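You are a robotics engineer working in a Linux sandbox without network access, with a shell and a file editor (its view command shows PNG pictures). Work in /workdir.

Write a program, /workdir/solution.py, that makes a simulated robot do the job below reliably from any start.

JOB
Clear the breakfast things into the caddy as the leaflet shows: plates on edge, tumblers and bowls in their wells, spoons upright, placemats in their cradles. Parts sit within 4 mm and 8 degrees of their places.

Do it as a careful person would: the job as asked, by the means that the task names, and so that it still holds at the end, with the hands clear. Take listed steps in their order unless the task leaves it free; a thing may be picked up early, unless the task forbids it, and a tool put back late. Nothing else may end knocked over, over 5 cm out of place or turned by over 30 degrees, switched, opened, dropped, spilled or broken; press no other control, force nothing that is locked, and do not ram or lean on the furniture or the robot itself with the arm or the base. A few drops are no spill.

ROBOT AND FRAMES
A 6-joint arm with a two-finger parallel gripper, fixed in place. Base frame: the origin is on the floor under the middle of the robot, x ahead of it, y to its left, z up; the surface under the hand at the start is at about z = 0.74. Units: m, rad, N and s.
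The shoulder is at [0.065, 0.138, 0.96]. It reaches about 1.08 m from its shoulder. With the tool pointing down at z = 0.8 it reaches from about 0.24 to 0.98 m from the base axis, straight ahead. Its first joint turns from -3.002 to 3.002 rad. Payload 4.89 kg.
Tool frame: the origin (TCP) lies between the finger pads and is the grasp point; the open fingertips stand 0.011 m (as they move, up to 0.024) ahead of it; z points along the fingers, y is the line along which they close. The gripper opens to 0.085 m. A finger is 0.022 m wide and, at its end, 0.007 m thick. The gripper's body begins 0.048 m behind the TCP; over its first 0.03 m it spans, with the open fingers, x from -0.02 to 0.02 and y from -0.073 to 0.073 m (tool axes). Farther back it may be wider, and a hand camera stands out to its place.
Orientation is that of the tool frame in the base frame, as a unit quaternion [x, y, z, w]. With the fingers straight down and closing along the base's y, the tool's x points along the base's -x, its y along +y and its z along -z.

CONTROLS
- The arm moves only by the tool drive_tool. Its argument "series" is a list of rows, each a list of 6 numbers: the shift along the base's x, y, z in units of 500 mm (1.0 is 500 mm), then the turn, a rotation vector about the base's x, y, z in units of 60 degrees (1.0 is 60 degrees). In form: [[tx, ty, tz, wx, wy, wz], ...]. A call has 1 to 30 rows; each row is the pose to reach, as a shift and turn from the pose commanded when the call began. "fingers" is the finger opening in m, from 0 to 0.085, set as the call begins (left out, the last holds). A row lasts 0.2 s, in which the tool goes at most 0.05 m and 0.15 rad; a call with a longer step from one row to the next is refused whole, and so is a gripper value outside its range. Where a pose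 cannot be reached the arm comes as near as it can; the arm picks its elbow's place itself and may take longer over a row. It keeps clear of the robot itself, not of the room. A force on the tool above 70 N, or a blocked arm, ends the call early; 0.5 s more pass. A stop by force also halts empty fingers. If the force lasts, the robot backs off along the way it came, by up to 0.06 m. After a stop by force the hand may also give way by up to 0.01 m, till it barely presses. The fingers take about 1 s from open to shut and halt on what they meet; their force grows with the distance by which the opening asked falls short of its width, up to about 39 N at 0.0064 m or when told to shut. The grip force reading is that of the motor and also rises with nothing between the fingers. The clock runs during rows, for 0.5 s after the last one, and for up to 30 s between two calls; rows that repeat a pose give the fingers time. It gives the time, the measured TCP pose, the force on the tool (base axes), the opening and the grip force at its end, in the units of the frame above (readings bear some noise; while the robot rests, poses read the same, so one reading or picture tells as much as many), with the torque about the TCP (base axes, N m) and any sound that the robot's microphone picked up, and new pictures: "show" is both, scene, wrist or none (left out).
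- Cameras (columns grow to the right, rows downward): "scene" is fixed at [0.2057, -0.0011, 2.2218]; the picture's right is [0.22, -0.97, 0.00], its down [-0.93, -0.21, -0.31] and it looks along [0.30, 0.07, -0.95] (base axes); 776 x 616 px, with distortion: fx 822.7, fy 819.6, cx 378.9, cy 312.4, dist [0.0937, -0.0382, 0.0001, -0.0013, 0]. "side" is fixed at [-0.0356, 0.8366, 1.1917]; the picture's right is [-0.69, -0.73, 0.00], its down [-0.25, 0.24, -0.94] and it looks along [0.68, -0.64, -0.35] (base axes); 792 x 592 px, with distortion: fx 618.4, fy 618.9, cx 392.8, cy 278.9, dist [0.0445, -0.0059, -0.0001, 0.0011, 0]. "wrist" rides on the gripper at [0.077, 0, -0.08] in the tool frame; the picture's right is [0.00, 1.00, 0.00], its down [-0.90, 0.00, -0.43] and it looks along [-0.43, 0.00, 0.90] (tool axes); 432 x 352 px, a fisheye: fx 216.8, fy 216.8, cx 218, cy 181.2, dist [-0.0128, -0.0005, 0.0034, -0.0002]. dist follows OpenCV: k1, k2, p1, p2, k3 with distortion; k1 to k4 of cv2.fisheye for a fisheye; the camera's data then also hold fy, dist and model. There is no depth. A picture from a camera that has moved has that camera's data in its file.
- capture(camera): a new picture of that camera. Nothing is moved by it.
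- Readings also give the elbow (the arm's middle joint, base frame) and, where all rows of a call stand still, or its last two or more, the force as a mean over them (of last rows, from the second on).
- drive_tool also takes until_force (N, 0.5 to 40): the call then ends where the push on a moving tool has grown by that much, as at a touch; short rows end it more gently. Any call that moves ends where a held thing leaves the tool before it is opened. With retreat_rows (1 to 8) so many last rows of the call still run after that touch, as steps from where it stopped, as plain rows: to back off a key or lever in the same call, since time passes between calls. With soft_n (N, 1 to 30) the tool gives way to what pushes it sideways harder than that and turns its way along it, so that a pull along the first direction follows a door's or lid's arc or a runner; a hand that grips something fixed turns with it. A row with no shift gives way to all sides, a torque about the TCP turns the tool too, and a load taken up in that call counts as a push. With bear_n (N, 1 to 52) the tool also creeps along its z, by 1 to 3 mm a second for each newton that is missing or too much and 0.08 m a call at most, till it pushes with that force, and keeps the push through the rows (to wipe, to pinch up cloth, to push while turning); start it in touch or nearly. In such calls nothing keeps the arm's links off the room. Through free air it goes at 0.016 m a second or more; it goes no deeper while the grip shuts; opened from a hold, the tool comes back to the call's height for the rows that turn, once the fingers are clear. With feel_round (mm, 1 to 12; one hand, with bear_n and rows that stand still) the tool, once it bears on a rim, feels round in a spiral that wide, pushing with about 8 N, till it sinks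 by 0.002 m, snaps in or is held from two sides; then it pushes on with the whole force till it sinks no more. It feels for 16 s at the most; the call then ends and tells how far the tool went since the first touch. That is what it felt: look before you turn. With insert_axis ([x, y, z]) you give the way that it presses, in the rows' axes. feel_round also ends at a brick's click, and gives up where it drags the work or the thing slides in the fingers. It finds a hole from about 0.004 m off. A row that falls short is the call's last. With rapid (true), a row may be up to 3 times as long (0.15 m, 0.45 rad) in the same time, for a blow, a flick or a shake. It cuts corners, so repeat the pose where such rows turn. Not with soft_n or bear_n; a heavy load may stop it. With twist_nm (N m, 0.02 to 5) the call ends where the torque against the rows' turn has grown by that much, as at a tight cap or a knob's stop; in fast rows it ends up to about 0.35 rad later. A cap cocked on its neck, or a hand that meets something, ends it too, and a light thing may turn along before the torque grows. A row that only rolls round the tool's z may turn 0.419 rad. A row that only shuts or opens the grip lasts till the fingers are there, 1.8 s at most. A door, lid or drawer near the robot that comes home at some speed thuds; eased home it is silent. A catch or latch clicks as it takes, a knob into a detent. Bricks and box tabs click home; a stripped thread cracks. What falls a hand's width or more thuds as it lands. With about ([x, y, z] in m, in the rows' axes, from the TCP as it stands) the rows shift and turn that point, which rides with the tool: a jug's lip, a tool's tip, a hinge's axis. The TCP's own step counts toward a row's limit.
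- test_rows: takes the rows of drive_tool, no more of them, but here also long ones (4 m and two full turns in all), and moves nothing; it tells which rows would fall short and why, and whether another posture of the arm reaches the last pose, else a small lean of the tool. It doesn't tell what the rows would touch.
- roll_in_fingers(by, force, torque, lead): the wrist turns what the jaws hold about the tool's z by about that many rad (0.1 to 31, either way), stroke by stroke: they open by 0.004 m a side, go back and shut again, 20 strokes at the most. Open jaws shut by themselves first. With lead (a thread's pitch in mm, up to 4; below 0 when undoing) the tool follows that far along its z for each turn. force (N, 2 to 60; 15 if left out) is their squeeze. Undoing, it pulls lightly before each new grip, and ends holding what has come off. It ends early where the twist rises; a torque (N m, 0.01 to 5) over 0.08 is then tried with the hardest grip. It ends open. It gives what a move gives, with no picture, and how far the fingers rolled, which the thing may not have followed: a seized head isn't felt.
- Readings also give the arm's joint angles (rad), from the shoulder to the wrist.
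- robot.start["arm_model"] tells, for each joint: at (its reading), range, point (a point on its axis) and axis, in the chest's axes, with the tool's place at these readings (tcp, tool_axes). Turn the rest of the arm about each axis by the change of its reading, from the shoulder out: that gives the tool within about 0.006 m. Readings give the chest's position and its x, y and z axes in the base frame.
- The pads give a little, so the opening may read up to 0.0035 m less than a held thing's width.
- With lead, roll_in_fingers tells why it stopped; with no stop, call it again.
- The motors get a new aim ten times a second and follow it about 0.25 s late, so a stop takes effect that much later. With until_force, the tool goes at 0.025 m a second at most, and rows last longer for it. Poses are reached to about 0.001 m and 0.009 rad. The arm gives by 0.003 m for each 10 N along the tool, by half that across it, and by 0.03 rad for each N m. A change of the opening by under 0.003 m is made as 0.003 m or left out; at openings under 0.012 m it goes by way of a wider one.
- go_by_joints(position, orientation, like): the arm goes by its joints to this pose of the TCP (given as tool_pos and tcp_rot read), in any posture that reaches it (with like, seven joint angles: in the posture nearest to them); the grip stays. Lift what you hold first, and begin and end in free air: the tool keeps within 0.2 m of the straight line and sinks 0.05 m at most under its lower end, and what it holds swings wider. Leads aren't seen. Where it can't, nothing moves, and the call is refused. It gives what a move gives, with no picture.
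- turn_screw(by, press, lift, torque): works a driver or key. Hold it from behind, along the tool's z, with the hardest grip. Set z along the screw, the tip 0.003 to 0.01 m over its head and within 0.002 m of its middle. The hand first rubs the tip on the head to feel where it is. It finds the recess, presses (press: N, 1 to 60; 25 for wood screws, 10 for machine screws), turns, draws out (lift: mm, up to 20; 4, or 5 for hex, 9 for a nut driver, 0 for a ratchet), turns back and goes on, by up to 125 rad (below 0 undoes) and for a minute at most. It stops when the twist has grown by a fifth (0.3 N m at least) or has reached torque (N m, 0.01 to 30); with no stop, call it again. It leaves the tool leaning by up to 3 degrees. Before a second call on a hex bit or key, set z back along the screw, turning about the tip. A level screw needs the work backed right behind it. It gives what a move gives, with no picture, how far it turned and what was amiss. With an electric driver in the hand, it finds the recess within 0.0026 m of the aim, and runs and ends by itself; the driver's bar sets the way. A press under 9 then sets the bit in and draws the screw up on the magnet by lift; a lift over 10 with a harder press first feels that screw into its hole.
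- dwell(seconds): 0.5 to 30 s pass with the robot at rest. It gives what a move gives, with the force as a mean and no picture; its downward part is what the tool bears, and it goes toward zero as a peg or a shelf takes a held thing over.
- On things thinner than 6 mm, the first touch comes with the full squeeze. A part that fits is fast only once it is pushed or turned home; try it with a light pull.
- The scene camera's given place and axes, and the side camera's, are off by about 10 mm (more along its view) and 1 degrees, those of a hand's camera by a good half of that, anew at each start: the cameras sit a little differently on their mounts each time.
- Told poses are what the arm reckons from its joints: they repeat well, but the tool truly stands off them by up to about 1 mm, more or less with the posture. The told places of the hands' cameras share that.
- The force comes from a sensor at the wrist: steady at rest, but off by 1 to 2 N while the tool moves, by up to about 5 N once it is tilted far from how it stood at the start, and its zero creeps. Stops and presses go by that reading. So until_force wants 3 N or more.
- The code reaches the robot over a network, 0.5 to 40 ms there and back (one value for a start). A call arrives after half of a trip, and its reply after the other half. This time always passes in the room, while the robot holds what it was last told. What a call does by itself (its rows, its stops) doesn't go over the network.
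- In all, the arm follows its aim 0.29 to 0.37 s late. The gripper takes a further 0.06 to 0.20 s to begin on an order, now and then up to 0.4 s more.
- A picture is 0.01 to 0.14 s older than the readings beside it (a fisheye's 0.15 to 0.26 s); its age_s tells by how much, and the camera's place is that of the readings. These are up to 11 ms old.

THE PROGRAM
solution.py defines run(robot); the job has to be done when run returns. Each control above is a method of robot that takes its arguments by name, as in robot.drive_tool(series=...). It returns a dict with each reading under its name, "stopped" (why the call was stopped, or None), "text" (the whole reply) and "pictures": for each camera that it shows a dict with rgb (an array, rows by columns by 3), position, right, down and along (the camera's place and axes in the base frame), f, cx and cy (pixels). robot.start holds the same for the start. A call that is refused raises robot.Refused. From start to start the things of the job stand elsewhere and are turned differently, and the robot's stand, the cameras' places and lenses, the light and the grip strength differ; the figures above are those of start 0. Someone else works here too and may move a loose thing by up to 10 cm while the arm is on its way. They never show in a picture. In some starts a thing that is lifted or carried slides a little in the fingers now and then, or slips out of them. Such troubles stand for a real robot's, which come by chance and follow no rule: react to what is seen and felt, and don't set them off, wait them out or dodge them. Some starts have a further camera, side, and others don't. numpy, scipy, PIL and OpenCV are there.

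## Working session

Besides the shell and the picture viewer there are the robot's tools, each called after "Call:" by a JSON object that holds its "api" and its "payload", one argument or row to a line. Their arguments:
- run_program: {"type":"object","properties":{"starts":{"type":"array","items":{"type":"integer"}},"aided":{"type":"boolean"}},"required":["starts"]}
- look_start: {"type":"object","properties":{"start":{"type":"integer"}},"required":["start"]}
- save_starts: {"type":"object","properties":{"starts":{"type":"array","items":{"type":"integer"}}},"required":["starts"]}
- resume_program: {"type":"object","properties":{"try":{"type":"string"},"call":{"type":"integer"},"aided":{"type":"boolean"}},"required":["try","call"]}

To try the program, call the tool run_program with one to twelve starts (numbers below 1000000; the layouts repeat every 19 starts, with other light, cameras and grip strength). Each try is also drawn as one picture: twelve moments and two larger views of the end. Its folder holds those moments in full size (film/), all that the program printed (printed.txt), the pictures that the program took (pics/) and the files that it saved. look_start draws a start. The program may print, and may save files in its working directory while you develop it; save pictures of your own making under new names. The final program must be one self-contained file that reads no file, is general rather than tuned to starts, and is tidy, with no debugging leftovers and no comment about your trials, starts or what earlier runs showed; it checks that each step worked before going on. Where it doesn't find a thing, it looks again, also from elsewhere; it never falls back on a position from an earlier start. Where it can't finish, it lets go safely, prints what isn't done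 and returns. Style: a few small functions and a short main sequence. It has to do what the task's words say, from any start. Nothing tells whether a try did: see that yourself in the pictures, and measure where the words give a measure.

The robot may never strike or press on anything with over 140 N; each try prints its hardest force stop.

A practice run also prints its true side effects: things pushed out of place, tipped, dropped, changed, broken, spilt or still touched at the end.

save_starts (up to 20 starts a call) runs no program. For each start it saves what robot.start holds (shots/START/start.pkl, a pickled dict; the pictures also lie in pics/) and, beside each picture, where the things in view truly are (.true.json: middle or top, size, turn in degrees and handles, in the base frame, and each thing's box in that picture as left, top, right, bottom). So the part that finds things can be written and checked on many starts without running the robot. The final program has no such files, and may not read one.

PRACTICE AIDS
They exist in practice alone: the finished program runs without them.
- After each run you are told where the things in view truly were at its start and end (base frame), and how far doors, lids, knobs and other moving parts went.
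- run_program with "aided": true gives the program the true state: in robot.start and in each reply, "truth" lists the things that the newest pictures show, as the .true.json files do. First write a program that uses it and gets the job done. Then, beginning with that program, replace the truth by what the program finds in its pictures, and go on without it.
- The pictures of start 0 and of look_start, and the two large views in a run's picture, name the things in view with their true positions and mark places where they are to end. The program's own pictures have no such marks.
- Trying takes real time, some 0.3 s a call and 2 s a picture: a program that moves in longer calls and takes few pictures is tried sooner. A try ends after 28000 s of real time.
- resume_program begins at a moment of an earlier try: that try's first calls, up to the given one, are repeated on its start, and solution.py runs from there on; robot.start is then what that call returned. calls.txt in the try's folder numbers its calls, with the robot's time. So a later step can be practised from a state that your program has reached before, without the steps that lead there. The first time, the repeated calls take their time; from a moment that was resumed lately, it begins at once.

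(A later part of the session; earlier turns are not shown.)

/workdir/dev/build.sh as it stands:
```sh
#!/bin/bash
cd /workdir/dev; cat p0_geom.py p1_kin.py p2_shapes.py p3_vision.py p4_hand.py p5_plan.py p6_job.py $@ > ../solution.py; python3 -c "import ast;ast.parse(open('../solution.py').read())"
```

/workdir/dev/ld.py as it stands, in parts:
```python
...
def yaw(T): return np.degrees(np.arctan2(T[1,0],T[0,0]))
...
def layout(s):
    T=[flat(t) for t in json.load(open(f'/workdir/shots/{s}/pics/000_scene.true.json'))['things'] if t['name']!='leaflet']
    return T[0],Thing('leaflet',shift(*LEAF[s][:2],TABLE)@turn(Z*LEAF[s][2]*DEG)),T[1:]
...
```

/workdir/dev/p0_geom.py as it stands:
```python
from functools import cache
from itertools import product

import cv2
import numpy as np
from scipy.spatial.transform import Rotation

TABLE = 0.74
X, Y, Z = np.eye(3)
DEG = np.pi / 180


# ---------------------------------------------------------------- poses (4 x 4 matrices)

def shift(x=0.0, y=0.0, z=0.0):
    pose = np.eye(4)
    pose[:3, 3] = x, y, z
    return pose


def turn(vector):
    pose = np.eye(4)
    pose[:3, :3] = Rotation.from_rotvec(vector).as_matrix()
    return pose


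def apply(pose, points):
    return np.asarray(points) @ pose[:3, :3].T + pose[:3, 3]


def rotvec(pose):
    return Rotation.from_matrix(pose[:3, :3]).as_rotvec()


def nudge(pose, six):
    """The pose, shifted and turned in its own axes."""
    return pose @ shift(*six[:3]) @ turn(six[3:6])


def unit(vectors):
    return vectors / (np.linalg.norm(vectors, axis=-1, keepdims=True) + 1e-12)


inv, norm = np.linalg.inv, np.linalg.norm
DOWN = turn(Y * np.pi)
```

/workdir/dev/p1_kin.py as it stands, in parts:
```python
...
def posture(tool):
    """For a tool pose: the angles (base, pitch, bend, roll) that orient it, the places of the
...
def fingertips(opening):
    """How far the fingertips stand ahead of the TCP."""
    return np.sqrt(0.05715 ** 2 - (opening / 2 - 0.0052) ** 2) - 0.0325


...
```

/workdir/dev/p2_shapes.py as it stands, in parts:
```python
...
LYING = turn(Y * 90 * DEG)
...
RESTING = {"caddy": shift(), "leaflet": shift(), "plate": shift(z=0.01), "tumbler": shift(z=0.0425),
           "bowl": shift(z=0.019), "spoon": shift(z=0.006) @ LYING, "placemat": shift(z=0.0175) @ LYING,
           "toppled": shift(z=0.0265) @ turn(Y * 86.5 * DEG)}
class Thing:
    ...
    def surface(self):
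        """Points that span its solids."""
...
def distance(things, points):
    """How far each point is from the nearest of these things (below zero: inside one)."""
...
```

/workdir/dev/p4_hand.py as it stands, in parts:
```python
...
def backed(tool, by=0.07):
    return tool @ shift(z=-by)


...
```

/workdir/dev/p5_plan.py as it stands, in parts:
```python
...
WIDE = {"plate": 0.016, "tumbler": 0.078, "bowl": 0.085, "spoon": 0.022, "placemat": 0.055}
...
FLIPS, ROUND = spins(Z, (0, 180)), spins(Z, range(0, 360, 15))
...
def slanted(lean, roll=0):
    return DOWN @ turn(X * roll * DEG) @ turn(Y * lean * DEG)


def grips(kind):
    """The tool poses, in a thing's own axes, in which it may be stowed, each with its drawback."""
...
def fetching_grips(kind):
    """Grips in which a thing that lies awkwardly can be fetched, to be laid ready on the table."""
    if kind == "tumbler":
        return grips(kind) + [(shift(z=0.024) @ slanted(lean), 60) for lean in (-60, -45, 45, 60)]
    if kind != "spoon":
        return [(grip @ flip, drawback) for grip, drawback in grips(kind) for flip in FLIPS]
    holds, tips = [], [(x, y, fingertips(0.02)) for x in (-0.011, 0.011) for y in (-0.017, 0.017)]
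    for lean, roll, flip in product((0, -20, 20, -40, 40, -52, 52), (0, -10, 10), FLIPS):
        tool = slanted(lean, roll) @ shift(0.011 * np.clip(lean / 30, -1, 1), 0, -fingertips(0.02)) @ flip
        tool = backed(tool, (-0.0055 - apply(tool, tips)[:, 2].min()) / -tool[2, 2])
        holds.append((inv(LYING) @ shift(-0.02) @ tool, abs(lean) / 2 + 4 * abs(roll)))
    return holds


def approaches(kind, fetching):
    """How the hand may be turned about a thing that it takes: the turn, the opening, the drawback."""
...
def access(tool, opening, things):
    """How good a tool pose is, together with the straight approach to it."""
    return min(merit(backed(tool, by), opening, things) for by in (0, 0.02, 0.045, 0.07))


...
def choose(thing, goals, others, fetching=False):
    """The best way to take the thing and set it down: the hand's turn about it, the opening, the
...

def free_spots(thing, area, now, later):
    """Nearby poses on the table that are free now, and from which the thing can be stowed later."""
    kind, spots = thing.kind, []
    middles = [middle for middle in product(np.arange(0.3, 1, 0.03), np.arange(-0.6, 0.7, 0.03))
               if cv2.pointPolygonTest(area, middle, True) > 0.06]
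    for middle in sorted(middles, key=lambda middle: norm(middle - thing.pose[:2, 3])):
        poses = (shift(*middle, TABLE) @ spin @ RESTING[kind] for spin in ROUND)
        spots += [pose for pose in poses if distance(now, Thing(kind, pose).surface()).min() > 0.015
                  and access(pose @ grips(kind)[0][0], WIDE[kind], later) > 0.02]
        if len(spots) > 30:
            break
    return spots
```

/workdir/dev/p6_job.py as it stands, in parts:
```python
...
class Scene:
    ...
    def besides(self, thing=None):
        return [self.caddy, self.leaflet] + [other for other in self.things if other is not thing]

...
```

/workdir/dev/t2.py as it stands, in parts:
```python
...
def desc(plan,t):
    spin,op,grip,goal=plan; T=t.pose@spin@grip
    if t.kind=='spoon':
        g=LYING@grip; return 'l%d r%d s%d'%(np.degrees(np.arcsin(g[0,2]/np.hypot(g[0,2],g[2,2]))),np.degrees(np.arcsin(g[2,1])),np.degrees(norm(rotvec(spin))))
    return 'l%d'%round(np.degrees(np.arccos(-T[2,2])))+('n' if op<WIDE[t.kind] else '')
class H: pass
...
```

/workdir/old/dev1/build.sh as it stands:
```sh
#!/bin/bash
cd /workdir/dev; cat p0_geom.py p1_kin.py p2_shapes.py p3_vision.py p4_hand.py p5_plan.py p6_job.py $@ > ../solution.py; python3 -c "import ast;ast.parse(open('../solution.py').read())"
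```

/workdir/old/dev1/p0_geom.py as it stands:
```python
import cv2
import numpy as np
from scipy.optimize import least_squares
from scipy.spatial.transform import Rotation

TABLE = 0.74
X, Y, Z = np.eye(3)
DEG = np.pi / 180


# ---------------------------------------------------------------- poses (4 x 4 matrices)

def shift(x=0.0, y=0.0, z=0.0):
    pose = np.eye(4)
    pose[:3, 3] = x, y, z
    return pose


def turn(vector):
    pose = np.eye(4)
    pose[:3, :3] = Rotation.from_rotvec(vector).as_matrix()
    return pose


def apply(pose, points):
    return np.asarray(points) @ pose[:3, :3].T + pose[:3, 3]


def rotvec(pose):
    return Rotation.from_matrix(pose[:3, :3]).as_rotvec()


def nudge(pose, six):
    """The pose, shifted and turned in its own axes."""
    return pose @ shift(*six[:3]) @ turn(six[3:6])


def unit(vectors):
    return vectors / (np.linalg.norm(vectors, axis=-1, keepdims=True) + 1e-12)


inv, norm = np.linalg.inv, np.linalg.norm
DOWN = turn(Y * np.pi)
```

```bash
cd /workdir/dev; cat p6_job.py harness.py
```

```text
# ---------------------------------------------------------------- keeping track of the things

SLACK = {"plate": (0.0022, 0.004, 0.004), "placemat": (0.0025, 0.004, 0.004)}
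SURVEYS = [[turn(Z * bearing * DEG) @ shift(radius, 0, height) @ DOWN for bearing, radius in stops] for height, stops in (
    (1.1, ((-38, 0.55), (4, 0.5), (46, 0.55), (36, 0.83), (4, 0.83), (-30, 0.83))),
    (1.04, ((-42, 0.7), (-20, 0.88), (22, 0.9), (46, 0.78), (26, 0.58), (-18, 0.58))))]


def around(point, away=0.33):
    """Tool poses from which the camera sees a point of the table from several sides."""
    x, y = point[:2]
    return [shift(x, y, TABLE + 0.03) @ turn(Z * (np.arctan2(y, x) + yaw * DEG)) @ turn(-Y * tilt * DEG) @ DOWN
            @ shift(0.35 * away - 0.077, 0, 0.08 - 0.937 * away) for yaw, tilt in ((-160, 0), (-80, 0), (0, 20), (100, 0))]


def refit(views, thing, leeway, screens, reaches=(6, 4, 2.5, 2)):
    """Fits a thing. A placemat looks much the same all along, so it is tried at several offsets."""
    slides = (0, -0.009, 0.009, -0.018, 0.018, -0.028, 0.028) if thing.kind == "placemat" else (0,)
    starts = [Thing(thing.kind, thing.pose @ shift(z=slide)) for slide in slides]
    return max((fit(views, start, leeway, screens, reaches=reaches) for start in starts), key=lambda seen: seen.share)


def confirm(views, thing, screens):
    """The thing's pose as the views show it: unchanged if they don't show it well, None if it is gone."""
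    views = [view for view in views if norm((view.camera - thing.pose)[:3, 3]) < 0.42]
    if not views:
        return thing.pose
    if thing.kind == "plate" and not thing.resting:  # it can only roll along its slot
        seen = fit(views, thing, (0.005, 0, 0.0005, 0, 0.005, 0), screens, thing.pose)
    else:
        seen = refit(views, thing, FLAT, screens)
    moved = norm((seen.pose - thing.pose)[:3, 3])
    if thing.kind == "spoon" and not thing.resting:  # its hole tells its place better than a picture does
        seen.pose, moved = thing.pose, 0
    if seen.sight > 0.4 and (moved > 0.012 or seen.share < (0.35 if thing.resting else 0.15)):
        return None
    return seen.pose if seen.sight > 0.25 and seen.share > 0.4 and moved < 0.012 else thing.pose


class Scene:
    def __init__(self, caddy, leaflet):
        self.caddy, self.leaflet, self.things = caddy, leaflet, []
        self.busy, self.doubt, self.fresh = caddy, None, False

    def besides(self, thing=None):
        return [self.caddy, self.leaflet] + [other for other in self.things if other is not thing]

    def of(self, kind):
        return [thing for thing in self.things if thing.kind == kind]

    def seat(self, kind, place):
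        """The pose in which a thing comes to rest in the place."""
        return self.caddy.pose @ place @ (PLATE_LEAN if kind == "plate" else shift())

    def misfit(self, thing, place):
        """How far the thing is from sitting in the place; up to 1 is well within what is allowed."""
        seat = self.seat(thing.kind, place)
        apart = (thing.pose - seat)[:3, 3] @ self.caddy.pose[:3, :3]
        parallel = thing.pose[:3, 2] @ seat[:3, 2]
        tilt = np.arccos(np.clip(abs(parallel) if thing.kind == "placemat" else parallel, -1, 1))
        return max(*np.abs(apart) / SLACK.get(thing.kind, 0.004), tilt / (6 * DEG))

    def unfilled(self, allowed):
        return [(kind, place) for kind in ORDER for place in PLACES[kind]
                if not any(self.misfit(thing, place) < allowed for thing in self.of(kind))]

    def check(self, view, things, screens):
        """Makes sure that those of the things that the view shows are still where they were."""
        for thing in [] if self.fresh else things:
            if thing.resting and confirm([view], thing, [other for other in screens if other is not thing]) is None:
                raise Setback(f"the {thing.kind} has been moved")

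    def candidates(self, views, kind):
        """Where a missing thing may be, each with how convincing that is."""
        guesses = [(0.05, self.seat(kind, place) @ turn(Z * (kind == "spoon")), FLAT)
                   for place in PLACES[kind] if self.doubt is not None]
        for aspect in (kind, "toppled") if kind == "tumbler" and self.doubt is not None else (kind,):
            guesses += [(0.05, pose, FLAT) for score, pose in search_table(views, aspect)[:7]
                        if score > 0.3 and distance([self.caddy, self.leaflet], pose[None, :3, 3])[0] > 0]
            if self.doubt is not None:
                guesses += [(-0.05, pose, ASKEW) for _, pose in search_askew(views, aspect, self.doubt)]
        for bonus, pose, leeway in guesses:
            near = sorted(views, key=lambda view: norm((view.camera - pose)[:3, 3]))[:5]
            seen = refit(near, Thing(kind, pose), leeway, self.besides(), (4, 3, 2))
            lowest = seen.surface()[:, 2].min() - TABLE
            if lowest > -0.01 and min(lowest, distance(self.besides(), seen.surface()).min()) < 0.004:
                yield seen.share * min(seen.sight / 1.5, 1) + bonus, seen

    def update(self, views):
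        """Brings the known things into line with the views, and adds those that were missing."""
        pose = confirm(views, self.caddy, self.besides())
        motion = (find_caddy(views, (6, 4, 3, 2)).pose if pose is None else pose) @ inv(self.caddy.pose)
        for thing in [self.caddy] + [thing for thing in self.things if not thing.resting]:
            thing.pose = motion @ thing.pose
        for thing in self.things[:]:
            pose = confirm(views, thing, self.besides(thing))
            if pose is None:
                self.things.remove(thing)
            else:
                thing.pose = pose
        found = [guess for kind in ORDER if len(self.of(kind)) < 2 for guess in self.candidates(views, kind)]
        for quality, thing in sorted(found, key=lambda guess: -guess[0]):
            clash = any(min(distance([a], b.core()).min() for a, b in ((thing, other), (other, thing))) < -0.002
                        for other in self.things)
            if quality > 0.5 and len(self.of(thing.kind)) < 2 and not clash:
                self.things.append(thing)


def find_caddy(views, reaches):
    caddy = Thing("caddy", search_table(views, "caddy")[0][1])
    return fit(views, caddy, FLAT, [caddy], reaches=reaches)


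def explore(hand):
    """Finds the caddy and the leaflet, fits the camera's mount on the caddy, then finds the things."""
    views = []
    for poses in SURVEYS:
        views += hand.tour(poses, [])
        caddy, leaflet = find_caddy(views, (4, 3)), Thing("leaflet", search_table(views, "leaflet")[0][1])
        views += hand.tour(around(caddy.pose[:3, 3], 0.27), [leaflet])
        for reaches in ((4, 3), (8, 6, 4), (3, 2, 1.5)):
            seen = views if reaches != (4, 3) else views[:6]
            caddy = fit(seen, caddy, FLAT + (0.006,) * 3 + (0.012,) * 3, [caddy], reaches=reaches)
        if caddy.share > 0.3:
            scene = Scene(caddy, leaflet)
            take_stock(hand, scene, [[], SURVEYS[1]], views)
            hand.area = footprint(scene.besides())
            return scene
    raise Setback("the caddy was not found")


def take_stock(hand, scene, tours, views=()):
    """Makes one tour after the other until all things are accounted for."""
    for poses in tours:
        views = [*views, *hand.tour(poses, scene.besides())]
        scene.update(views)
        if len(scene.things) == 2 * len(ORDER):
            break
    scene.doubt, scene.fresh = None, True


# ---------------------------------------------------------------- the job

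IN_HAND = {"spoon": (0, 0.0005, 0.004, 0.01, 0, 0), "placemat": (0.003, 0.0005, 0.004, 0.01, 0.03, 0),
           **dict.fromkeys(("plate", "tumbler", "bowl"), (0.004, 0.001, 0.004, 0.02, 0.05, 0))}


def holds(hand, kind):
    return hand.opening > 0.001 and abs(hand.opening - WIDTH[kind]) < 0.004


def check_grip(hand, load):
    """Sees how the load now sits in the fingers. Returns the picture."""
    if not holds(hand, load.kind):
        raise Setback(f"the {load.kind} has slipped out")
    view, held = hand.look(), Thing(load.kind, hand.pose @ load.pose)
    load.pose = inv(hand.pose) @ fit([view], held, IN_HAND[load.kind], (), held.pose, (10, 6, 4, 2.5, 2)).pose
    return view


def grasp(hand, scene, thing, spin, opening, grip):
    hand.fingers(min(opening, hand.opening))
    hand.travel(backed(thing.pose @ spin @ grip), scene.besides())
    hand.fingers(opening)
    view = hand.look()
    pose = confirm([view], thing, scene.besides(thing))
    if pose is None:
        raise Setback(f"the {thing.kind} is not where it was")
    thing.pose = pose
    scene.check(view, scene.besides(thing)[2:], scene.besides())
    hand.move(backed(pose @ spin @ grip))
    if hand.feel(pose @ spin @ grip, 6) > 0.005:
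        raise Setback("the fingers landed on something")
    hand.fingers(0)
    if not holds(hand, thing.kind):
        raise Setback(f"the fingers missed the {thing.kind}")


def deliver(hand, scene, thing, load, goal):
    """Carries the load over the goal and lowers it by feel. Returns how far short it came to rest."""
    far = norm((thing.pose - goal)[:3, 3]) > 0.012
    hover = shift(z=HOVER[load.kind] if far else 0.004)
    hand.move(shift(z=0.011 if far else 0.004) @ hand.pose, pace=0.006)
    if far:
        check_grip(hand, load)
        hand.travel(hover @ goal @ inv(load.pose), scene.besides(thing), load)
    view = check_grip(hand, load)
    scene.check(view, [scene.caddy], scene.besides(thing) + [Thing(load.kind, hand.pose @ load.pose)])
    aim = goal @ inv(load.pose)
    hand.move(hover @ aim)
    short = hand.feel(shift(z=-0.002) @ aim, pace=0.0014)
    if short > 0.02 or not holds(hand, load.kind):
        hand.move(hover @ aim)
        raise Setback(f"the {load.kind} did not go in")
    return short


def transfer(hand, scene, thing, spin, opening, grip, goal):
    """Takes the thing to the goal, and sees where it has come to rest. If that fails, puts it back."""
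    scene.busy = thing
    grasp(hand, scene, thing, spin, opening, grip)
    origin, load = hand.pose, Thing(thing.kind, inv(grip))
    scene.things.remove(thing)
    try:
        short = deliver(hand, scene, thing, load, goal)
    except Setback:
        hand.fingers(0)
        if holds(hand, thing.kind):
            hand.travel(shift(z=0.025) @ origin, scene.besides(), load)
            hand.feel(origin, pace=0.002)
        thing.pose = hand.pose @ load.pose
        raise
    hand.fingers(NARROW[thing.kind])
    thing.pose = goal @ PLATE_LEAN if thing.kind == "plate" and goal[2, 2] < 0.5 else goal
    hand.move(backed(hand.pose, 0.03 if thing.kind == "plate" else 0.045), pace=0.008)
    pose = confirm([hand.look()], thing, scene.besides())
    if pose is None or short > 0.007:
        raise Setback(f"the {thing.kind} may not be where it was put")
    thing.pose, scene.fresh = pose, False
    scene.things.append(thing)


def square(hand, scene, spoon, seat):
    """Pinches a standing spoon by its bowl and turns it the way the leaflet shows."""
    scene.busy, options = spoon, []
    for flip, spin in product(FLIPS, FLIPS):
        grip = shift(z=0.066) @ DOWN @ turn(Z * 90 * DEG) @ flip
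        start, end = spoon.pose @ grip, seat @ spin @ grip
        worst = min(merit(pose, 0.026, scene.besides(spoon)) for pose in between(start, end, np.linspace(0, 1, 7)))
        options.append((worst - 0.003 * norm(rotvec(end @ inv(start))), start, end))
    _, start, end = max(options, key=lambda option: option[0])
    hand.fingers(min(hand.opening, 0.026))
    hand.travel(backed(start, 0.05), scene.besides())
    hand.fingers(0.026)
    if hand.feel(start, 4) > 0.005:
        raise Setback("the fingers landed on the spoon")
    hand.fingers(0.003)
    hand.move(end, pace=0.03)
    if not 0.004 < hand.opening < 0.009:
        raise Setback("the fingers missed the spoon's bowl")
    hand.fingers(0.02)
    hand.move(backed(end, 0.05))
    spoon.pose = seat


def fetching_plan(hand, scene, thing, later):
    """A way to lay a thing that lies awkwardly ready on the table."""
    spots = free_spots(thing, hand.area, scene.besides(thing), later)
    return choose(thing, spots, scene.besides(thing), fetching=True)


def fetch_awkward(hand, scene):
    """Lays ready what the arm could hardly get at once the things before it are in the caddy."""
    for rank, kind in enumerate(ORDER[1:], 1):
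        later = [scene.caddy, scene.leaflet] + [thing for thing in scene.things if thing.kind in ORDER[rank + 1:]]
        later += [Thing(before, scene.seat(before, place)) for before in ORDER[:rank] for place in PLACES[before]]
        for thing in scene.of(kind):
            ease_later = ease(thing, later)
            if ease_later < 0.008 and ease(thing, scene.besides(thing)) > ease_later + 0.005:
                plan = fetching_plan(hand, scene, thing, later)
                if plan:
                    transfer(hand, scene, thing, *plan)
    return True


def fill(hand, scene, kind, place, allowed):
    """Does the next thing that the place needs. Tells whether nothing more can be done for it."""
    seat = scene.seat(kind, place)
    free = [thing for thing in scene.of(kind)
            if all(other is place or scene.misfit(thing, other) > 3 for other in PLACES[kind])]
    for thing in sorted(free, key=lambda thing: norm((thing.pose - seat)[:3, 3])):
        if scene.misfit(thing, place) < allowed:
            if kind == "spoon" and abs(thing.pose[:3, 0] @ seat[:3, 1]) > 0.05:
                square(hand, scene, thing, seat)
            return True
        others = scene.besides(thing)
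        plan = choose(thing, [scene.caddy.pose @ place @ spin for spin in PUT_SPINS[kind]], others)
        plan = plan or fetching_plan(hand, scene, thing, others)
        if plan:
            transfer(hand, scene, thing, *plan)
            return False
    return True


def withdraw(hand):
    """Lets go and rises clear."""
    hand.fingers(min(hand.opening + 0.012, 0.085))
    rise = TABLE + 0.2 - hand.pose[2, 3]
    if rise > 0:
        hand.follow([backed(hand.pose, 0.03), within_reach(shift(z=rise) @ backed(hand.pose, 0.03))], 0.01)


def persist(hand, scene, step):
    """Repeats a step until it is finished. After a setback, finds out anew where everything is."""
    for attempt in range(8):
        try:
            if scene.doubt is not None:
                take_stock(hand, scene, [around(scene.doubt), *SURVEYS])
            if step(attempt):
                return
        except Setback as setback:
            print(f"Looking again: {setback}")
            scene.doubt = scene.busy.pose[:3, 3]
            withdraw(hand)


def run(robot):
    hand = Hand(robot)
    try:
        scene = explore(hand)
    except Setback as setback:
        print(f"Nothing is cleared away: {setback}")
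        return
    persist(hand, scene, lambda _: fetch_awkward(hand, scene))
    for allowed in (1, 1.3, 1.5):
        for kind, place in scene.unfilled(allowed):
            persist(hand, scene, lambda attempt: fill(hand, scene, kind, place, allowed + 0.1 * attempt))
        scene.doubt = scene.caddy.pose[:3, 3]
        persist(hand, scene, lambda _: True)
        if not scene.unfilled(1.3):
            break
    for kind, _ in scene.unfilled(1.7):
        print(f"Not done: a {kind} is not in its place")


# ======== development harness
import pickle as _pk, traceback as _tb, time as _tm, sys as _sys
_run = run
_DROP = globals().get('_DROP')
_S = dict(n=0, hand=None, scene=None, tag='', loaded=0)
_KIND={'clearing caddy':'caddy','breakfast plate':'plate','steel curry bowl':'bowl','steel tumbler':'tumbler','breakfast spoon':'spoon','rolled placemat':'placemat','leaflet':'leaflet'}
class _Proxy:
    def __init__(s, robot): s._r = robot; s.start = robot.start; s.Refused = robot.Refused; s.log = []; s.n = 0; s.last = robot.start; s.truth = []
    def __getattr__(s, name):
        f = getattr(s._r, name)
        def call(**k):
            s.n += 1
            r = f(**k)
            if name == 'capture':
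                sc = _S['scene']; s.truth = r.get('truth') or []
                s.log.append(dict(n=s.n, pic=r['pictures'][k['camera']], tool_pos=s.last['tool_pos'], tcp_rot=s.last['tcp_rot'], width=s.last['width'], truth=r.get('truth'), mount=_S['hand'].mount.copy(),
                    known=[(t.kind, t.pose.copy()) for t in sc.besides()] if sc else [], by=_sys._getframe(2).f_code.co_name))
                print('    [pic %d call %d %s]' % (len(s.log) - 1, s.n, s.log[-1]['by']))
            elif 'tool_pos' in r:
                s.last = r
                extra = [l[:70] for l in r['text'].split('\n') if l.split(':')[0] not in ('time_s', 'tool_pos', 'tcp_rot', 'force', 'mean force', 'wrist_torque', 'width', 'grasp_force', 'stops so far', 'joint angles', 'elbow', "joints allow a turn about the tool's z of", 'chest position', 'chest axes')]
                if extra: print('    [call %d] %s F=%s w=%s' % (s.n, ' | '.join(extra), r['force'], r['width']))
            return r
        return call
def _wrap(owner, name, after):
    f = getattr(owner, name) if owner else globals()[name]
    def g(*a, **k):
        r = f(*a, **k); after(r, *a, **k); return r
    if owner: setattr(owner, name, g)
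    else: globals()[name] = g
_wrap(Hand, '__init__', lambda r, s, *a: _S.update(hand=s))
_wrap(Scene, '__init__', lambda r, s, *a: _S.update(scene=s))
def _err(t):
    d = [np.array(u['centre']) - t.pose[:3, 3] for u in _S['p'].truth if _KIND[u['name']] == t.kind]
    if t.kind == 'caddy': d = [e * (1, 1, 0) for e in d]
    return (1000 * min(d, key=norm)).round(1) if d else ''
def _fitted(r, views, thing, *a, **k):
    by = _sys._getframe(2).f_code.co_name
    if by == 'candidates' or r.sight < 0.4 and by == 'confirm' and _sys._getframe(3).f_code.co_name == 'check': return
    if by == 'confirm': by = _sys._getframe(3).f_code.co_name
    print('  fit %s %s n%d share %.2f sight %.2f moved %s %.1fdeg err %s' % (by, r.kind, len(views), r.share, r.sight, (1000 * (r.pose - thing.pose)[:3, 3]).round(1), norm(rotvec(r.pose @ inv(thing.pose))) / DEG, _err(r)))
_wrap(None, 'fit', _fitted)
_cand = Scene.candidates
def _cand2(s, views, kind):
    c = sorted(_cand(s, views, kind), key=lambda g: -g[0])
    print('  cand', kind, ' '.join('%.2f(%.2f s%.1f %s t%d)' % (q, t.share, t.sight, t.pose[:3, 3].round(3), np.arccos(np.clip(t.pose[2, 2], -1, 1)) / DEG) for q, t in c[:5]))
    return c
Scene.candidates = _cand2
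_wrap(Hand, 'feel', lambda r, s, *a, **k: print('  feel short %.1f' % (1000 * r), _sys._getframe(2).f_code.co_name) if r > .0015 else 0)
_tr = transfer
def transfer(hand, scene, thing, spin, opening, grip, goal):
    print('== %s from %s to %s opening %.3f  t=%.0f cpu=%.0f' % (thing.kind, thing.pose[:3, 3].round(3), goal[:3, 3].round(3), opening, _S['p'].last['time_s'], _tm.process_time()))
    _tr(hand, scene, thing, spin, opening, grip, goal)
    print('  misfit %.2f' % min(scene.misfit(thing, p) for p in PLACES[thing.kind]), (1000 * min((((thing.pose - scene.seat(thing.kind, p))[:3, 3] @ scene.caddy.pose[:3, :3]) for p in PLACES[thing.kind]), key=norm)).round(1))
_trav = Hand.travel
def _travel(s, goal, things, load=None):
    if load is not None and _DROP:
        _S['loaded'] += 1
        rng = np.random.default_rng(int(1e6 * abs(s.mount[0])) + _S['loaded'])
        if load.kind in _DROP and not _S.get(load.kind) and rng.random() < .6:
            _S[load.kind] = 1
            path = route(s.pose, goal, s.opening, things, load, s.area); k = int(rng.integers(3, 25))
            s.move(*path[:k], pace=0.02)
            print('  DROP', load.kind, 'at', k, (s.pose @ load.pose)[:3, 3].round(3))
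            s.fingers(min(s.opening + .02, .085)); s.move(shift(z=.03) @ backed(s.pose, .03))
            raise Setback('test drop')
    _trav(s, goal, things, load)
Hand.travel = _travel
def run(robot):
    np.set_printoptions(suppress=True, linewidth=200)
    p = _S['p'] = _Proxy(robot)
    out = _sys.stdout; _sys.stdout = open('trace.txt', 'w', buffering=1)
    try: _run(p)
    except Exception: _tb.print_exc(file=_sys.stdout); print('CRASH', file=out)
    finally:
        print('END t=%.0f cpu=%.0f' % (p.last['time_s'], _tm.process_time()))
        _sys.stdout.close(); _sys.stdout = out
        for l in open('trace.txt'):
            if l.startswith(('Look', 'Not')): _S.setdefault('said', []).append(l[:90].strip())
        import collections; print(dict(collections.Counter(_S.get('said', []))))
        _pk.dump(p.log, open('log.pkl', 'wb'))
```

```bash
cd /workdir/dev; sed -i 's/np.degrees(np.arccos(-T\[2,2\]))/np.degrees(np.arccos(np.clip(-T[2,2],-1,1)))/' t2.py; cat ld.py; export OMP_NUM_THREADS=1; (ROUTE=1 timeout 560 python3 t2.py 0 1 2 3 4 5 6 7 8 > /tmp/a.txt 2>&1 &) ; ROUTE=1 timeout 560 python3 t2.py 9 10 11 12 13 14 15 16 17 18 > /tmp/b.txt 2>&1; sleep 5; cat /tmp/a.txt /tmp/b.txt
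```

```text
import pickle,glob,re,time,os,json
for f in os.environ.get('PARTS','p0_geom p1_kin p2_shapes p3_vision p4_hand p5_plan p6_job').split(): exec(open(f'/workdir/dev/{f}.py').read())
np.set_printoptions(precision=2,suppress=True,linewidth=170)
KIND={'clearing caddy':'caddy','breakfast plate':'plate','steel curry bowl':'bowl','steel tumbler':'tumbler','breakfast spoon':'spoon','rolled placemat':'placemat','leaflet':'leaflet'}
def yaw(T): return np.degrees(np.arctan2(T[1,0],T[0,0]))
def bgr(pic,k=1): return cv2.resize((255*(pic['rgb'][:,:,::-1]/255)**.75).astype(np.uint8),None,fx=k,fy=k,interpolation=cv2.INTER_CUBIC)
def draw(v,thing,k=2,im=None,col=(0,255,0)):
    if im is None: im=bgr(v.lens,k)
    for u in v.project(apply(thing.pose,OUTLINES[thing.aspect][:,:3])):
        if np.abs(u).max()<2000: cv2.circle(im,tuple(((u+.5)*k*8-4).round().astype(int)),6,col,-1,cv2.LINE_AA,3)
    return im
def mont(ims,n):
    ims=list(ims)
    while len(ims)%n: ims.append(np.zeros_like(ims[0]))
    return np.vstack([np.hstack(ims[i:i+n]) for i in range(0,len(ims),n)])
LEAF={0:(.998,.002,-85),1:(.979,-.137,-86),2:(1.003,-.209,-95),3:(1.103,-.152,-85),4:(1.057,-.067,-86),5:(.931,-.026,-86),6:(1.054,-.19,-90),7:(.941,-.077,-99),8:(.891,-.156,-93),9:(.862,-.247,-91),11:(.884,-.047,-99),12:(1.023,.01,-98),13:(1.1,-.105,-93),15:(.999,-.131,-90),17:(.945,-.053,-88),14:(.98,.014,-94),10:(.98,-.09,-88),16:(.95,-.078,-87),18:(.95,0,-93)}
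def flat(t): return Thing(KIND[t['name']],shift(*t['centre'][:2],TABLE)@turn(Z*t['yaw']*DEG)@RESTING[KIND[t['name']]])
def layout(s):
    T=[flat(t) for t in json.load(open(f'/workdir/shots/{s}/pics/000_scene.true.json'))['things'] if t['name']!='leaflet']
    return T[0],Thing('leaflet',shift(*LEAF[s][:2],TABLE)@turn(Z*LEAF[s][2]*DEG)),T[1:]
def load(run): return pickle.load(open(f'/workdir/runs/{run}/log.pkl','rb'))
def view(e,mount=None): return View(e['pic'],e['width'],e['mount'].copy() if mount is None else mount)
def tool(e): return shift(*e['tool_pos'])@turn(Rotation.from_quat(e['tcp_rot']).as_rotvec())
0:  | pl[l22] pl[l22] tu[l0] tu[l0] bo[l0] bo[l24] Fsp[l20 r0 s0] sp[l-39 r0 s0] sp[l-39 r0 s0] ma[l15 g44/5] ma[l0 g45/5]  18s
1:  | pl[l22] pl[l22] tu[l0] tu[l0] bo[l0] bo[l0] Fsp[l0 r0 s0] sp[l-39 r0 s0] sp[l-39 r0 s0] ma[l15 g44/5] ma[l0 g45/5]  21s
2:  | pl[l22] pl[l22] tu[l0] tu[l0] bo[l0] bo[l0] sp[l-39 r0 s0] Fsp[l0 r0 s0] sp[l-39 r0 s0] ma[l15 g44/5] ma[l0 g45/5]  21s
3:  | pl[l22] pl[l22] tu[l0] tu[l0] bo[l0] bo[l0] Fsp[l0 r10 s0] sp[l-39 r0 s0] ma[l15 g44/5] ma[l0 g45/5] UNFILLED 24s
4:  Fsp[l20 r-9 s0] | pl[l22] pl[l22] tu[l0] tu[l15] bo[l0] bo[l24] sp[l-39 r0 s0] sp[l-39 r0 s0] ma[l15 g44/5] ma[l0 g45/5]  19s
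5:  | pl[l22] pl[l22] tu[l0] tu[l0] bo[l0] bo[l12] sp[l-39 r0 s0] sp[l-39 r0 s0] ma[l15 g44/5] ma[l0 g45/5]  18s
6:  | pl[l22] pl[l22] tu[l0] tu[l30] bo[l0] bo[l12] Fsp[l0 r0 s0] sp[l-39 r0 s0] Fsp[l0 r0 s0] sp[l-39 r0 s0] ma[l15 g44/5] ma[l0 g45/5]  23s
7:  | pl[l22] pl[l22] tu[l0] tu[l0] bo[l0] bo[l0] Fsp[l-19 r0 s0] sp[l-39 r0 s0] sp[l-39 r0 s0] ma[l15 g44/5] ma[l0 g45/5]  21s
8:  | pl[l22] pl[l22] tu[l0] tu[l0] bo[l0] bo[l0] Fsp[l20 r0 s0] sp[l-39 r0 s0] sp[l-39 r0 s0] ma[l15 g44/5] ma[l0 g45/5]  22s
9:  | pl[l22] pl[l22] tu[l0] tu[l0] bo[l0] bo[l12] sp[l-39 r0 s0] Fsp[l0 r10 s0] sp[l-39 r0 s0] ma[l15 g44/5] ma[l0 g45/5]  20s
10:  | pl[l22] pl[l22] tu[l15] tu[l0] bo[l0] bo[l12] sp[l-39 r0 s0] sp[l-39 r0 s0] ma[l15 g44/5] ma[l0 g45/5]  16s
11:  | pl[l22] pl[l22] tu[l0] tu[l0] bo[l0] bo[l0] Fsp[l0 r10 s0] sp[l-39 r0 s0] sp[l-39 r0 s0] ma[l15 g44/5] ma[l0 g45/5]  21s
12:  | pl[l22] pl[l22] tu[l0] tu[l0] bo[l0] bo[l0] Fsp[l0 r0 s0] sp[l-39 r0 s0] Fsp[l0 r0 s0] sp[l-39 r0 s0] ma[l15 g44/5] ma[l0 g45/5]  23s
13:  Fbo[l12] | pl[l22] pl[l22] tu[l0] tu[l0] bo[l0] bo[l12] Fsp[l-52 r0 s14] sp[l-39 r0 s0] Fsp[l0 r10 s0] sp[l-39 r0 s0] ma[l30] ma[l0 g45/5]  29s
14:  | pl[l22] pl[l22] tu[l0] tu[l15] bo[l0] bo[l0] Fsp[l0 r0 s0] sp[l-39 r0 s0] Fsp[l0 r0 s0] sp[l-39 r0 s0] ma[l15 g44/5] ma[l0 g45/5]  25s
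15:  | pl[l22] pl[l22] tu[l0] tu[l0] bo[l0] bo[l0] Fsp[l0 r0 s0] sp[l-39 r0 s0] Fsp[l0 r10 s0] sp[l-39 r0 s0] ma[l15 g44/5] ma[l0 g45/5]  23s
16:  | pl[l22] pl[l22] tu[l0] tu[l0] bo[l0] bo[l0] Fsp[l0 r0 s0] sp[l-39 r0 s0] sp[l-39 r0 s0] ma[l15 g44/5] ma[l0 g45/5]  21s
17:  | pl[l22] pl[l22] tu[l0] tu[l0] bo[l0] bo[l0] Fsp[l0 r0 s0] sp[l-39 r0 s0] Fsp[l-19 r0 s0] sp[l-39 r0 s0] ma[l15 g44/5] ma[l0 g45/5]  23s
18:  | pl[l22] pl[l22] tu[l0] tu[l0] bo[l0] bo[l0] Fsp[l-19 r0 s0] sp[l-39 r0 s0] sp[l-39 r0 s0] ma[l15 g44/5] ma[l0 g45/5]  19s
```

```bash
cd /workdir/dev; cat > t8.py <<'E'
exec(open('/workdir/dev/ld.py').read())
import sys
caddy,leaf,things=layout(3)
print('caddy',caddy.pose[:3,3],yaw(caddy.pose),'leaf',leaf.pose[:3,3],yaw(leaf.pose))
np.set_printoptions(precision=3)
for t in things: print(t.kind,t.pose[:3,3],t.pose[:3,2])
sp=max([t for t in things if t.kind=='spoon'],key=lambda t:t.pose[0,3])
oth=[caddy,leaf]+[t for t in things if t.kind=='placemat']
res=[]
for x in (-0.05,-0.035,-0.02,0,0.015):
  for lean, roll, flip in product((0, -20, 20, -40, 40, -52, 52), (0, -10, 10,-20,20), FLIPS):
    tips=[(a, y, fingertips(0.02)) for a in (-0.011, 0.011) for y in (-0.017, 0.017)]
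    tl = slanted(lean, roll) @ shift(0.011 * np.clip(lean / 30, -1, 1), 0, -fingertips(0.02)) @ flip
    tl = backed(tl, (-0.0055 - apply(tl, tips)[:, 2].min()) / -tl[2, 2])
    g=inv(LYING)@shift(x)@tl
    for spin,op,dr in approaches('spoon',True):
        T=sp.pose@spin@g
        res.append((access(T,op,oth),posture(T)[2],x,lean,roll,round(flip[0,0]),round(np.degrees(rotvec(spin)[0])),op))
res.sort(key=lambda r:-r[0])
for r in res[:25]: print(np.array(r))
E
OMP_NUM_THREADS=1 python3 t8.py; ls ../runs | tail -8; grep -n "spoon" ../runs/011*3/trace.txt | head -30
```

```text
caddy [0.72 0.02 0.74] -91.0 leaf [ 1.1  -0.15  0.74] -85.0
plate [0.657 0.325 0.75 ] [0. 0. 1.]
bowl [0.825 0.315 0.759] [0. 0. 1.]
tumbler [0.916 0.191 0.782] [0. 0. 1.]
spoon [1.023 0.259 0.746] [-0.259  0.966  0.   ]
placemat [0.805 0.513 0.757] [ 0.995 -0.105  0.   ]
plate [ 0.675 -0.285  0.75 ] [0. 0. 1.]
bowl [ 0.839 -0.214  0.759] [0. 0. 1.]
tumbler [ 0.841 -0.371  0.782] [0. 0. 1.]
spoon [ 0.933 -0.259  0.746] [-0.342 -0.94   0.   ]
placemat [ 0.755 -0.482  0.757] [0.97  0.242 0.   ]
[  0.026   0.035   0.015  20.     20.     -1.    -25.      0.033]
[  0.026   0.035   0.015  20.     20.      1.    -25.      0.033]
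[  0.026   0.033  -0.05  -20.     20.      1.     25.      0.033]
[  0.025   0.033  -0.05  -20.     20.     -1.     25.      0.033]
[  0.025   0.029   0.     20.     20.     -1.    -25.      0.033]
[  0.025   0.027  -0.035 -20.     20.      1.     25.      0.033]
[  0.025   0.029   0.     20.     20.      1.    -25.      0.033]
[  0.025   0.027  -0.035 -20.     20.     -1.     25.      0.033]
[  0.024   0.022  -0.02  -20.     20.      1.     25.      0.033]
[  0.024   0.021  -0.02   20.     20.     -1.    -25.      0.033]
[  0.024   0.022  -0.02  -20.     20.     -1.     25.      0.033]
[  0.024   0.02    0.015  20.     20.     -1.    -15.      0.028]
[  0.024   0.021  -0.02   20.     20.      1.    -25.      0.033]
[  0.023   0.02    0.015  20.     20.      1.    -15.      0.028]
[  0.023   0.019  -0.05  -20.     20.     -1.     15.      0.028]
[  0.023   0.017   0.     20.     20.     -1.    -15.      0.028]
[  0.023   0.016  -0.035 -20.     20.      1.     15.      0.028]
[  0.023   0.016  -0.035 -20.     20.     -1.     15.      0.028]
[  0.023   0.017   0.     20.     20.      1.    -15.      0.028]
[  0.023   0.014  -0.035  20.     20.     -1.    -25.      0.033]
[  0.023   0.014   0.    -20.     20.      1.     25.      0.033]
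[  0.023   0.019  -0.05  -20.     20.      1.     15.      0.028]
[  0.023   0.014  -0.02  -20.     20.      1.     15.      0.028]
[  0.023   0.014  -0.02  -20.     20.     -1.     15.      0.028]
[  0.023   0.013  -0.02   20.     20.     -1.    -15.      0.028]
010_start14
010_start3
011_start19
011_start28
011_start3
011_start30
011_start32
011_start4
19:  cand spoon 0.79(0.74 s2.2 [1.022 0.258 0.746] t89) 0.65(0.60 s2.9 [ 0.932 -0.259  0.746] t89) 0.60(0.55 s2.5 [ 0.951 -0.201  0.746] t89) 0.53(0.48 s3.0 [1.037 0.199 0.746] t89) 0.26(0.21 s3.7 [ 0.9   -0.306  0.746] t89)
21:== spoon from [1.022 0.258 0.746] to [0.93  0.33  0.746] opening 0.045  t=47 cpu=13
23:  fit grasp spoon n1 share 0.86 sight 0.98 moved [-0.1  1.4 -0. ] 0.1deg err [ 1.1 -0.6  0. ]
24:Looking again: the fingers missed the spoon
33:  fit update spoon n4 share 0.89 sight 4.00 moved [-4.6 -9.4 -0. ] 11.9deg err [0.7 0.9 0. ]
35:== spoon from [1.017 0.25  0.746] to [0.84  0.42  0.746] opening 0.033  t=100 cpu=16
37:  fit grasp spoon n1 share 0.93 sight 0.80 moved [ 0.2 -0.2 -0. ] 0.7deg err [0.5 1.1 0. ]
39:  fit check_grip spoon n1 share 0.72 sight 0.41 moved [-1.2 -0.5 -0. ] 1.3deg err [ 1.4  0.8 -1.7]
41:  fit check_grip spoon n1 share 0.88 sight 0.40 moved [-0.3 -0.5 -0. ] 0.6deg err [ 1.6  1.1 -1.6]
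44:  fit transfer spoon n1 share 0.94 sight 0.89 moved [ 1.5  0.8 -0. ] 0.9deg err [0.5 0.2 0. ]
59:  fit update spoon n3 share 0.88 sight 3.00 moved [ 0.2 -0.2 -0. ] 0.3deg err [0.3 0.4 0. ]
124:  fit check spoon n1 share 0.62 sight 1.00 moved [ 1.4  1.4 -0. ] 0.8deg err [ 0.1 -1.3  0. ]
129:  fit check spoon n1 share 0.08 sight 0.67 moved [-0.6  9.7 -0. ] 1.7deg err [ 2.  -9.6  0. ]
130:Looking again: the spoon has been moved
138:  fit update spoon n4 share 0.77 sight 4.00 moved [ 1.5  0.8 -0. ] 0.4deg err [-0.1 -0.7  0. ]
154:  fit check spoon n1 share 0.54 sight 0.72 moved [-1.8  0.6 -0. ] 1.0deg err [ 1.7 -1.2  0. ]
159:  fit check spoon n1 share 0.42 sight 0.52 moved [-2.6  1.   0. ] 1.2deg err [ 2.6 -1.7  0. ]
168:  fit check spoon n1 share 0.67 sight 1.00 moved [-1.   0.4  0. ] 0.0deg err [1.4 0.  0. ]
173:  fit check spoon n1 share 0.23 sight 0.44 moved [-1.4 -0.8  0. ] 1.2deg err [1.3 0.1 0. ]
174:Looking again: the spoon has been moved
184:  fit update spoon n4 share 0.84 sight 4.00 moved [-0.1  0.5 -0. ] 0.4deg err [ 0.5 -0.1  0. ]
199:== spoon from [0.842 0.421 0.746] to [0.732 0.148 0.824] opening 0.022  t=601 cpu=45
201:  fit grasp spoon n1 share 0.91 sight 0.92 moved [ 0.2 -0.5  0. ] 0.1deg err [0.3 0.3 0. ]
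203:  fit check_grip spoon n1 share 0.91 sight 0.47 moved [-0.6 -0.2 -0. ] 0.4deg err [ 0.2  0.2 -0.7]
205:  fit check_grip spoon n1 share 0.78 sight 0.45 moved [-0.1  0.1 -0.5] 0.0deg err [-0.  -0.   0.4]
209:  fit transfer spoon n1 share 0.64 sight 0.56 moved [ 5.9  7.5 -0. ] 0.0deg err [-5.3 -8.  -0.3]
211:== spoon from [0.738 0.156 0.824] to [0.732 0.148 0.824] opening 0.022  t=646 cpu=46
213:  fit grasp spoon n1 share 0.61 sight 0.59 moved [ 0.5  1.2 -0. ] 0.0deg err [-5.8 -9.2 -0.3]
215:  fit check_grip spoon n1 share 0.33 sight 0.44 moved [-0.2  0.1  2.6] 0.2deg err [-5.8 -8.6 -1.3]
219:  fit transfer spoon n1 share 0.68 sight 0.57 moved [-0.3  1.8 -0. ] 0.0deg err [-4.1 -9.3  0.7]
```

```bash
cd /workdir/dev; cat >> t8.py <<'E'
print()
for r in [r for r in res if abs(r[4])<=10][:30]: print(np.array(r))
print()
res.sort(key=lambda r:-r[1])
for r in [r for r in res if abs(r[4])<=10 and r[2]==-0.02 and r[5]==1][:20]: print(np.array(r))
E
OMP_NUM_THREADS=1 python3 t8.py | tail -52
```

```text
[  0.022   0.01   -0.05  -40.     10.     -1.     25.      0.033]
[  0.021   0.006  -0.035 -40.     10.     -1.     25.      0.033]
[  0.021   0.001  -0.02  -40.     10.     -1.     25.      0.033]
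[  0.016   0.001  -0.02  -40.     10.      1.     25.      0.033]
[  0.016   0.009   0.015  40.     10.     -1.    -25.      0.033]
[  0.015   0.009   0.015  40.     10.      1.    -25.      0.033]
[  0.013   0.004   0.     40.     10.     -1.    -25.      0.033]
[  0.013   0.004   0.     40.     10.      1.    -25.      0.033]
[  0.007   0.006  -0.035 -40.     10.      1.     25.      0.033]
[ -0.002   0.01   -0.05  -52.     10.     -1.     25.      0.033]
[ -0.003   0.006  -0.035 -52.     10.     -1.     25.      0.033]
[ -0.004   0.01   -0.05  -40.     10.      1.     25.      0.033]
[ -0.004   0.002  -0.02  -52.     10.     -1.     25.      0.033]
[ -0.011   0.002   0.015  52.     10.      1.    -25.      0.033]
[ -0.013   0.002  -0.02  -52.     10.      1.     25.      0.033]
[ -0.013   0.002   0.015  52.     10.     -1.    -25.      0.033]
[ -0.013   0.006  -0.035 -52.     10.      1.     25.      0.033]
[ -0.016   0.01   -0.05  -52.     10.      1.     25.      0.033]
[ -1.001  -0.001   0.015  20.     10.      1.    -25.      0.033]
[ -1.001  -0.001   0.015  20.     10.     -1.    -25.      0.033]
[ -1.002  -0.002   0.     52.     10.      1.    -25.      0.033]
[ -1.002  -0.002   0.     52.     10.     -1.    -25.      0.033]
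[ -1.003  -0.003  -0.02   40.     10.      1.    -25.      0.033]
[ -1.003  -0.003  -0.02   40.     10.     -1.    -25.      0.033]
[ -1.004  -0.004  -0.05  -20.     10.      1.     25.      0.033]
[ -1.004  -0.004  -0.05  -20.     10.     -1.     25.      0.033]
[ -1.004  -0.004   0.    -52.     10.      1.     25.      0.033]
[ -1.004  -0.004   0.    -52.     10.     -1.     25.      0.033]
[ -1.005  -0.005   0.    -40.     10.      1.     25.      0.033]
[ -1.005  -0.005   0.    -40.     10.     -1.     25.      0.033]

[ -0.013   0.002  -0.02  -52.     10.      1.     25.      0.033]
[  0.016   0.001  -0.02  -40.     10.      1.     25.      0.033]
[ -1.003  -0.003  -0.02   40.     10.      1.    -25.      0.033]
[ -1.008  -0.008  -0.02   52.     10.      1.    -25.      0.033]
[ -1.014  -0.014  -0.02   20.     10.      1.    -25.      0.033]
[ -1.014  -0.014  -0.02  -20.     10.      1.     25.      0.033]
[ -1.022  -0.022  -0.02  -40.     10.      1.     15.      0.028]
[ -1.023  -0.023  -0.02   40.     10.      1.    -15.      0.028]
[ -1.024  -0.024  -0.02  -52.      0.      1.     25.      0.033]
[ -1.025  -0.025  -0.02   20.     10.      1.    -15.      0.028]
[ -1.025  -0.025  -0.02  -20.     10.      1.     15.      0.028]
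[ -1.027  -0.027  -0.02  -52.     10.      1.     15.      0.028]
[ -1.03   -0.03   -0.02   52.      0.      1.    -25.      0.033]
[ -1.031  -0.031  -0.02  -40.      0.      1.     25.      0.033]
[ -1.031  -0.031  -0.02   40.      0.      1.    -25.      0.033]
[ -1.032  -0.032  -0.02   52.     10.      1.    -15.      0.028]
[-1.039 -0.039 -0.02   0.    10.     1.     0.     0.022]
[-1.039 -0.039 -0.02   0.    10.     1.     0.     0.02 ]
[-1.041 -0.041 -0.02   0.    10.     1.    15.     0.028]
[ -1.041  -0.041  -0.02    0.     10.      1.    -15.      0.028]
```

```bash
cd /workdir/dev; python3 - <<'E'
import re
s=open('p5_plan.py').read()
old=s[s.index('def free_spots'):]
new='''def free_spots(thing, area, now, later):
    """Poses on the table, the nearest first, that are free now and from which it can be stowed later."""
    kind = thing.kind
    middles = [middle for middle in product(np.arange(0.3, 1, 0.03), np.arange(-0.6, 0.7, 0.03))
               if cv2.pointPolygonTest(area, middle, True) > 0.06]
    for middle, spin in product(sorted(middles, key=lambda middle: norm(middle - thing.pose[:2, 3])), ROUND):
        pose = shift(*middle, TABLE) @ spin @ RESTING[kind]
        if (distance(now, Thing(kind, pose).surface()).min() > 0.015
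                and access(pose @ grips(kind)[0][0], WIDE[kind], later) > 0.02):
            yield pose


def fetching_plan(thing, area, now, later):
    """A way to lay a thing that lies awkwardly ready on the table. None if there is no way."""
    spots = free_spots(thing, area, now, later)
    plans = (choose(thing, list(islice(spots, count)), now, fetching=True) for count in (30, 90, 270))
    return next(filter(None, plans), None)
'''
s=s.replace(old,new).replace('(0, -10, 10), FLIPS','(0, -10, 10, -15, 15), FLIPS')
open('p5_plan.py','w').write(s)
s=open('p6_job.py').read()
a=s.index('def fetching_plan'); b=s.index('def fetch_awkward')
s=s[:a]+s[b:]
s=s.replace('fetching_plan(hand, scene, thing, later)','fetching_plan(thing, hand.area, scene.besides(thing), later)').replace('fetching_plan(hand, scene, thing, others)','fetching_plan(thing, hand.area, others, others)')
open('p6_job.py','w').write(s)
s=open('p0_geom.py').read().replace('from itertools import product','from itertools import islice, product')
open('p0_geom.py','w').write(s)
E
export OMP_NUM_THREADS=1; (ROUTE=1 timeout 560 python3 t2.py 3 4 > /tmp/a.txt 2>&1 &) ; ROUTE=1 timeout 560 python3 t2.py 13 15 9 > /tmp/b.txt 2>&1; sleep 1; cat /tmp/a.txt /tmp/b.txt
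```

```text
3:  Fsp[l-40 r14 s24 g2/15] | pl[l22] pl[l22] tu[l0] tu[l0] bo[l0] bo[l0] sp[l-39 r0 s0] Fsp[l0 r10 s0] sp[l-39 r0 s0] ma[l15 g44/5] ma[l0 g45/5]  23s
4:  Fsp[l20 r-9 s0] | pl[l22] pl[l22] tu[l0] tu[l15] bo[l0] bo[l24] sp[l-39 r0 s0] sp[l-39 r0 s0] ma[l15 g44/5] ma[l0 g45/5]  19s
13:  Fbo[l12] Fsp[l0 r-14 s0] | pl[l22] pl[l22] tu[l0] tu[l0] bo[l0] bo[l12] sp[l-39 r0 s0] Fsp[l0 r10 s0] sp[l-39 r0 s0] ma[l30] ma[l0 g45/5]  35s
15:  | pl[l22] pl[l22] tu[l0] tu[l0] bo[l0] bo[l0] Fsp[l0 r0 s0] sp[l-39 r0 s0] Fsp[l0 r10 s0] sp[l-39 r0 s0] ma[l15 g44/5] ma[l0 g45/5]  24s
9:  | pl[l22] pl[l22] tu[l0] tu[l0] bo[l0] bo[l12] sp[l-39 r0 s0] Fsp[l0 r10 s0] sp[l-39 r0 s0] ma[l15 g44/5] ma[l0 g45/5]  21s
```

```bash
cd /workdir/dev; sed -i 's|abs(lean) / 2 + 4 \* abs(roll)|abs(lean) / 2 + abs(roll) ** 3 / 25|' p5_plan.py; export OMP_NUM_THREADS=1; (ROUTE=1 timeout 560 python3 t2.py 3 4 > /tmp/a.txt 2>&1 &) ; ROUTE=1 timeout 560 python3 t2.py 13 15 > /tmp/b.txt 2>&1; sleep 1; cat /tmp/a.txt /tmp/b.txt; ./build.sh harness.py
```

```text
3:  Fsp[l-40 r14 s24 g2/15] | pl[l22] pl[l22] tu[l0] tu[l0] bo[l0] bo[l0] sp[l-39 r0 s0] Fsp[l0 r10 s0] sp[l-39 r0 s0] ma[l15 g44/5] ma[l0 g45/5]  23s
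4:  Fsp[l20 r-9 s0] | pl[l22] pl[l22] tu[l0] tu[l15] bo[l0] bo[l24] sp[l-39 r0 s0] sp[l-39 r0 s0] ma[l15 g44/5] ma[l0 g45/5]  20s
13:  Fbo[l12] | pl[l22] pl[l22] tu[l0] tu[l0] bo[l0] bo[l12] Fsp[l-52 r0 s14] sp[l-39 r0 s0] Fsp[l0 r10 s0] sp[l-39 r0 s0] ma[l30] ma[l0 g45/5]  28s
15:  | pl[l22] pl[l22] tu[l0] tu[l0] bo[l0] bo[l0] Fsp[l0 r0 s0] sp[l-39 r0 s0] Fsp[l0 r10 s0] sp[l-39 r0 s0] ma[l15 g44/5] ma[l0 g45/5]  25s
```

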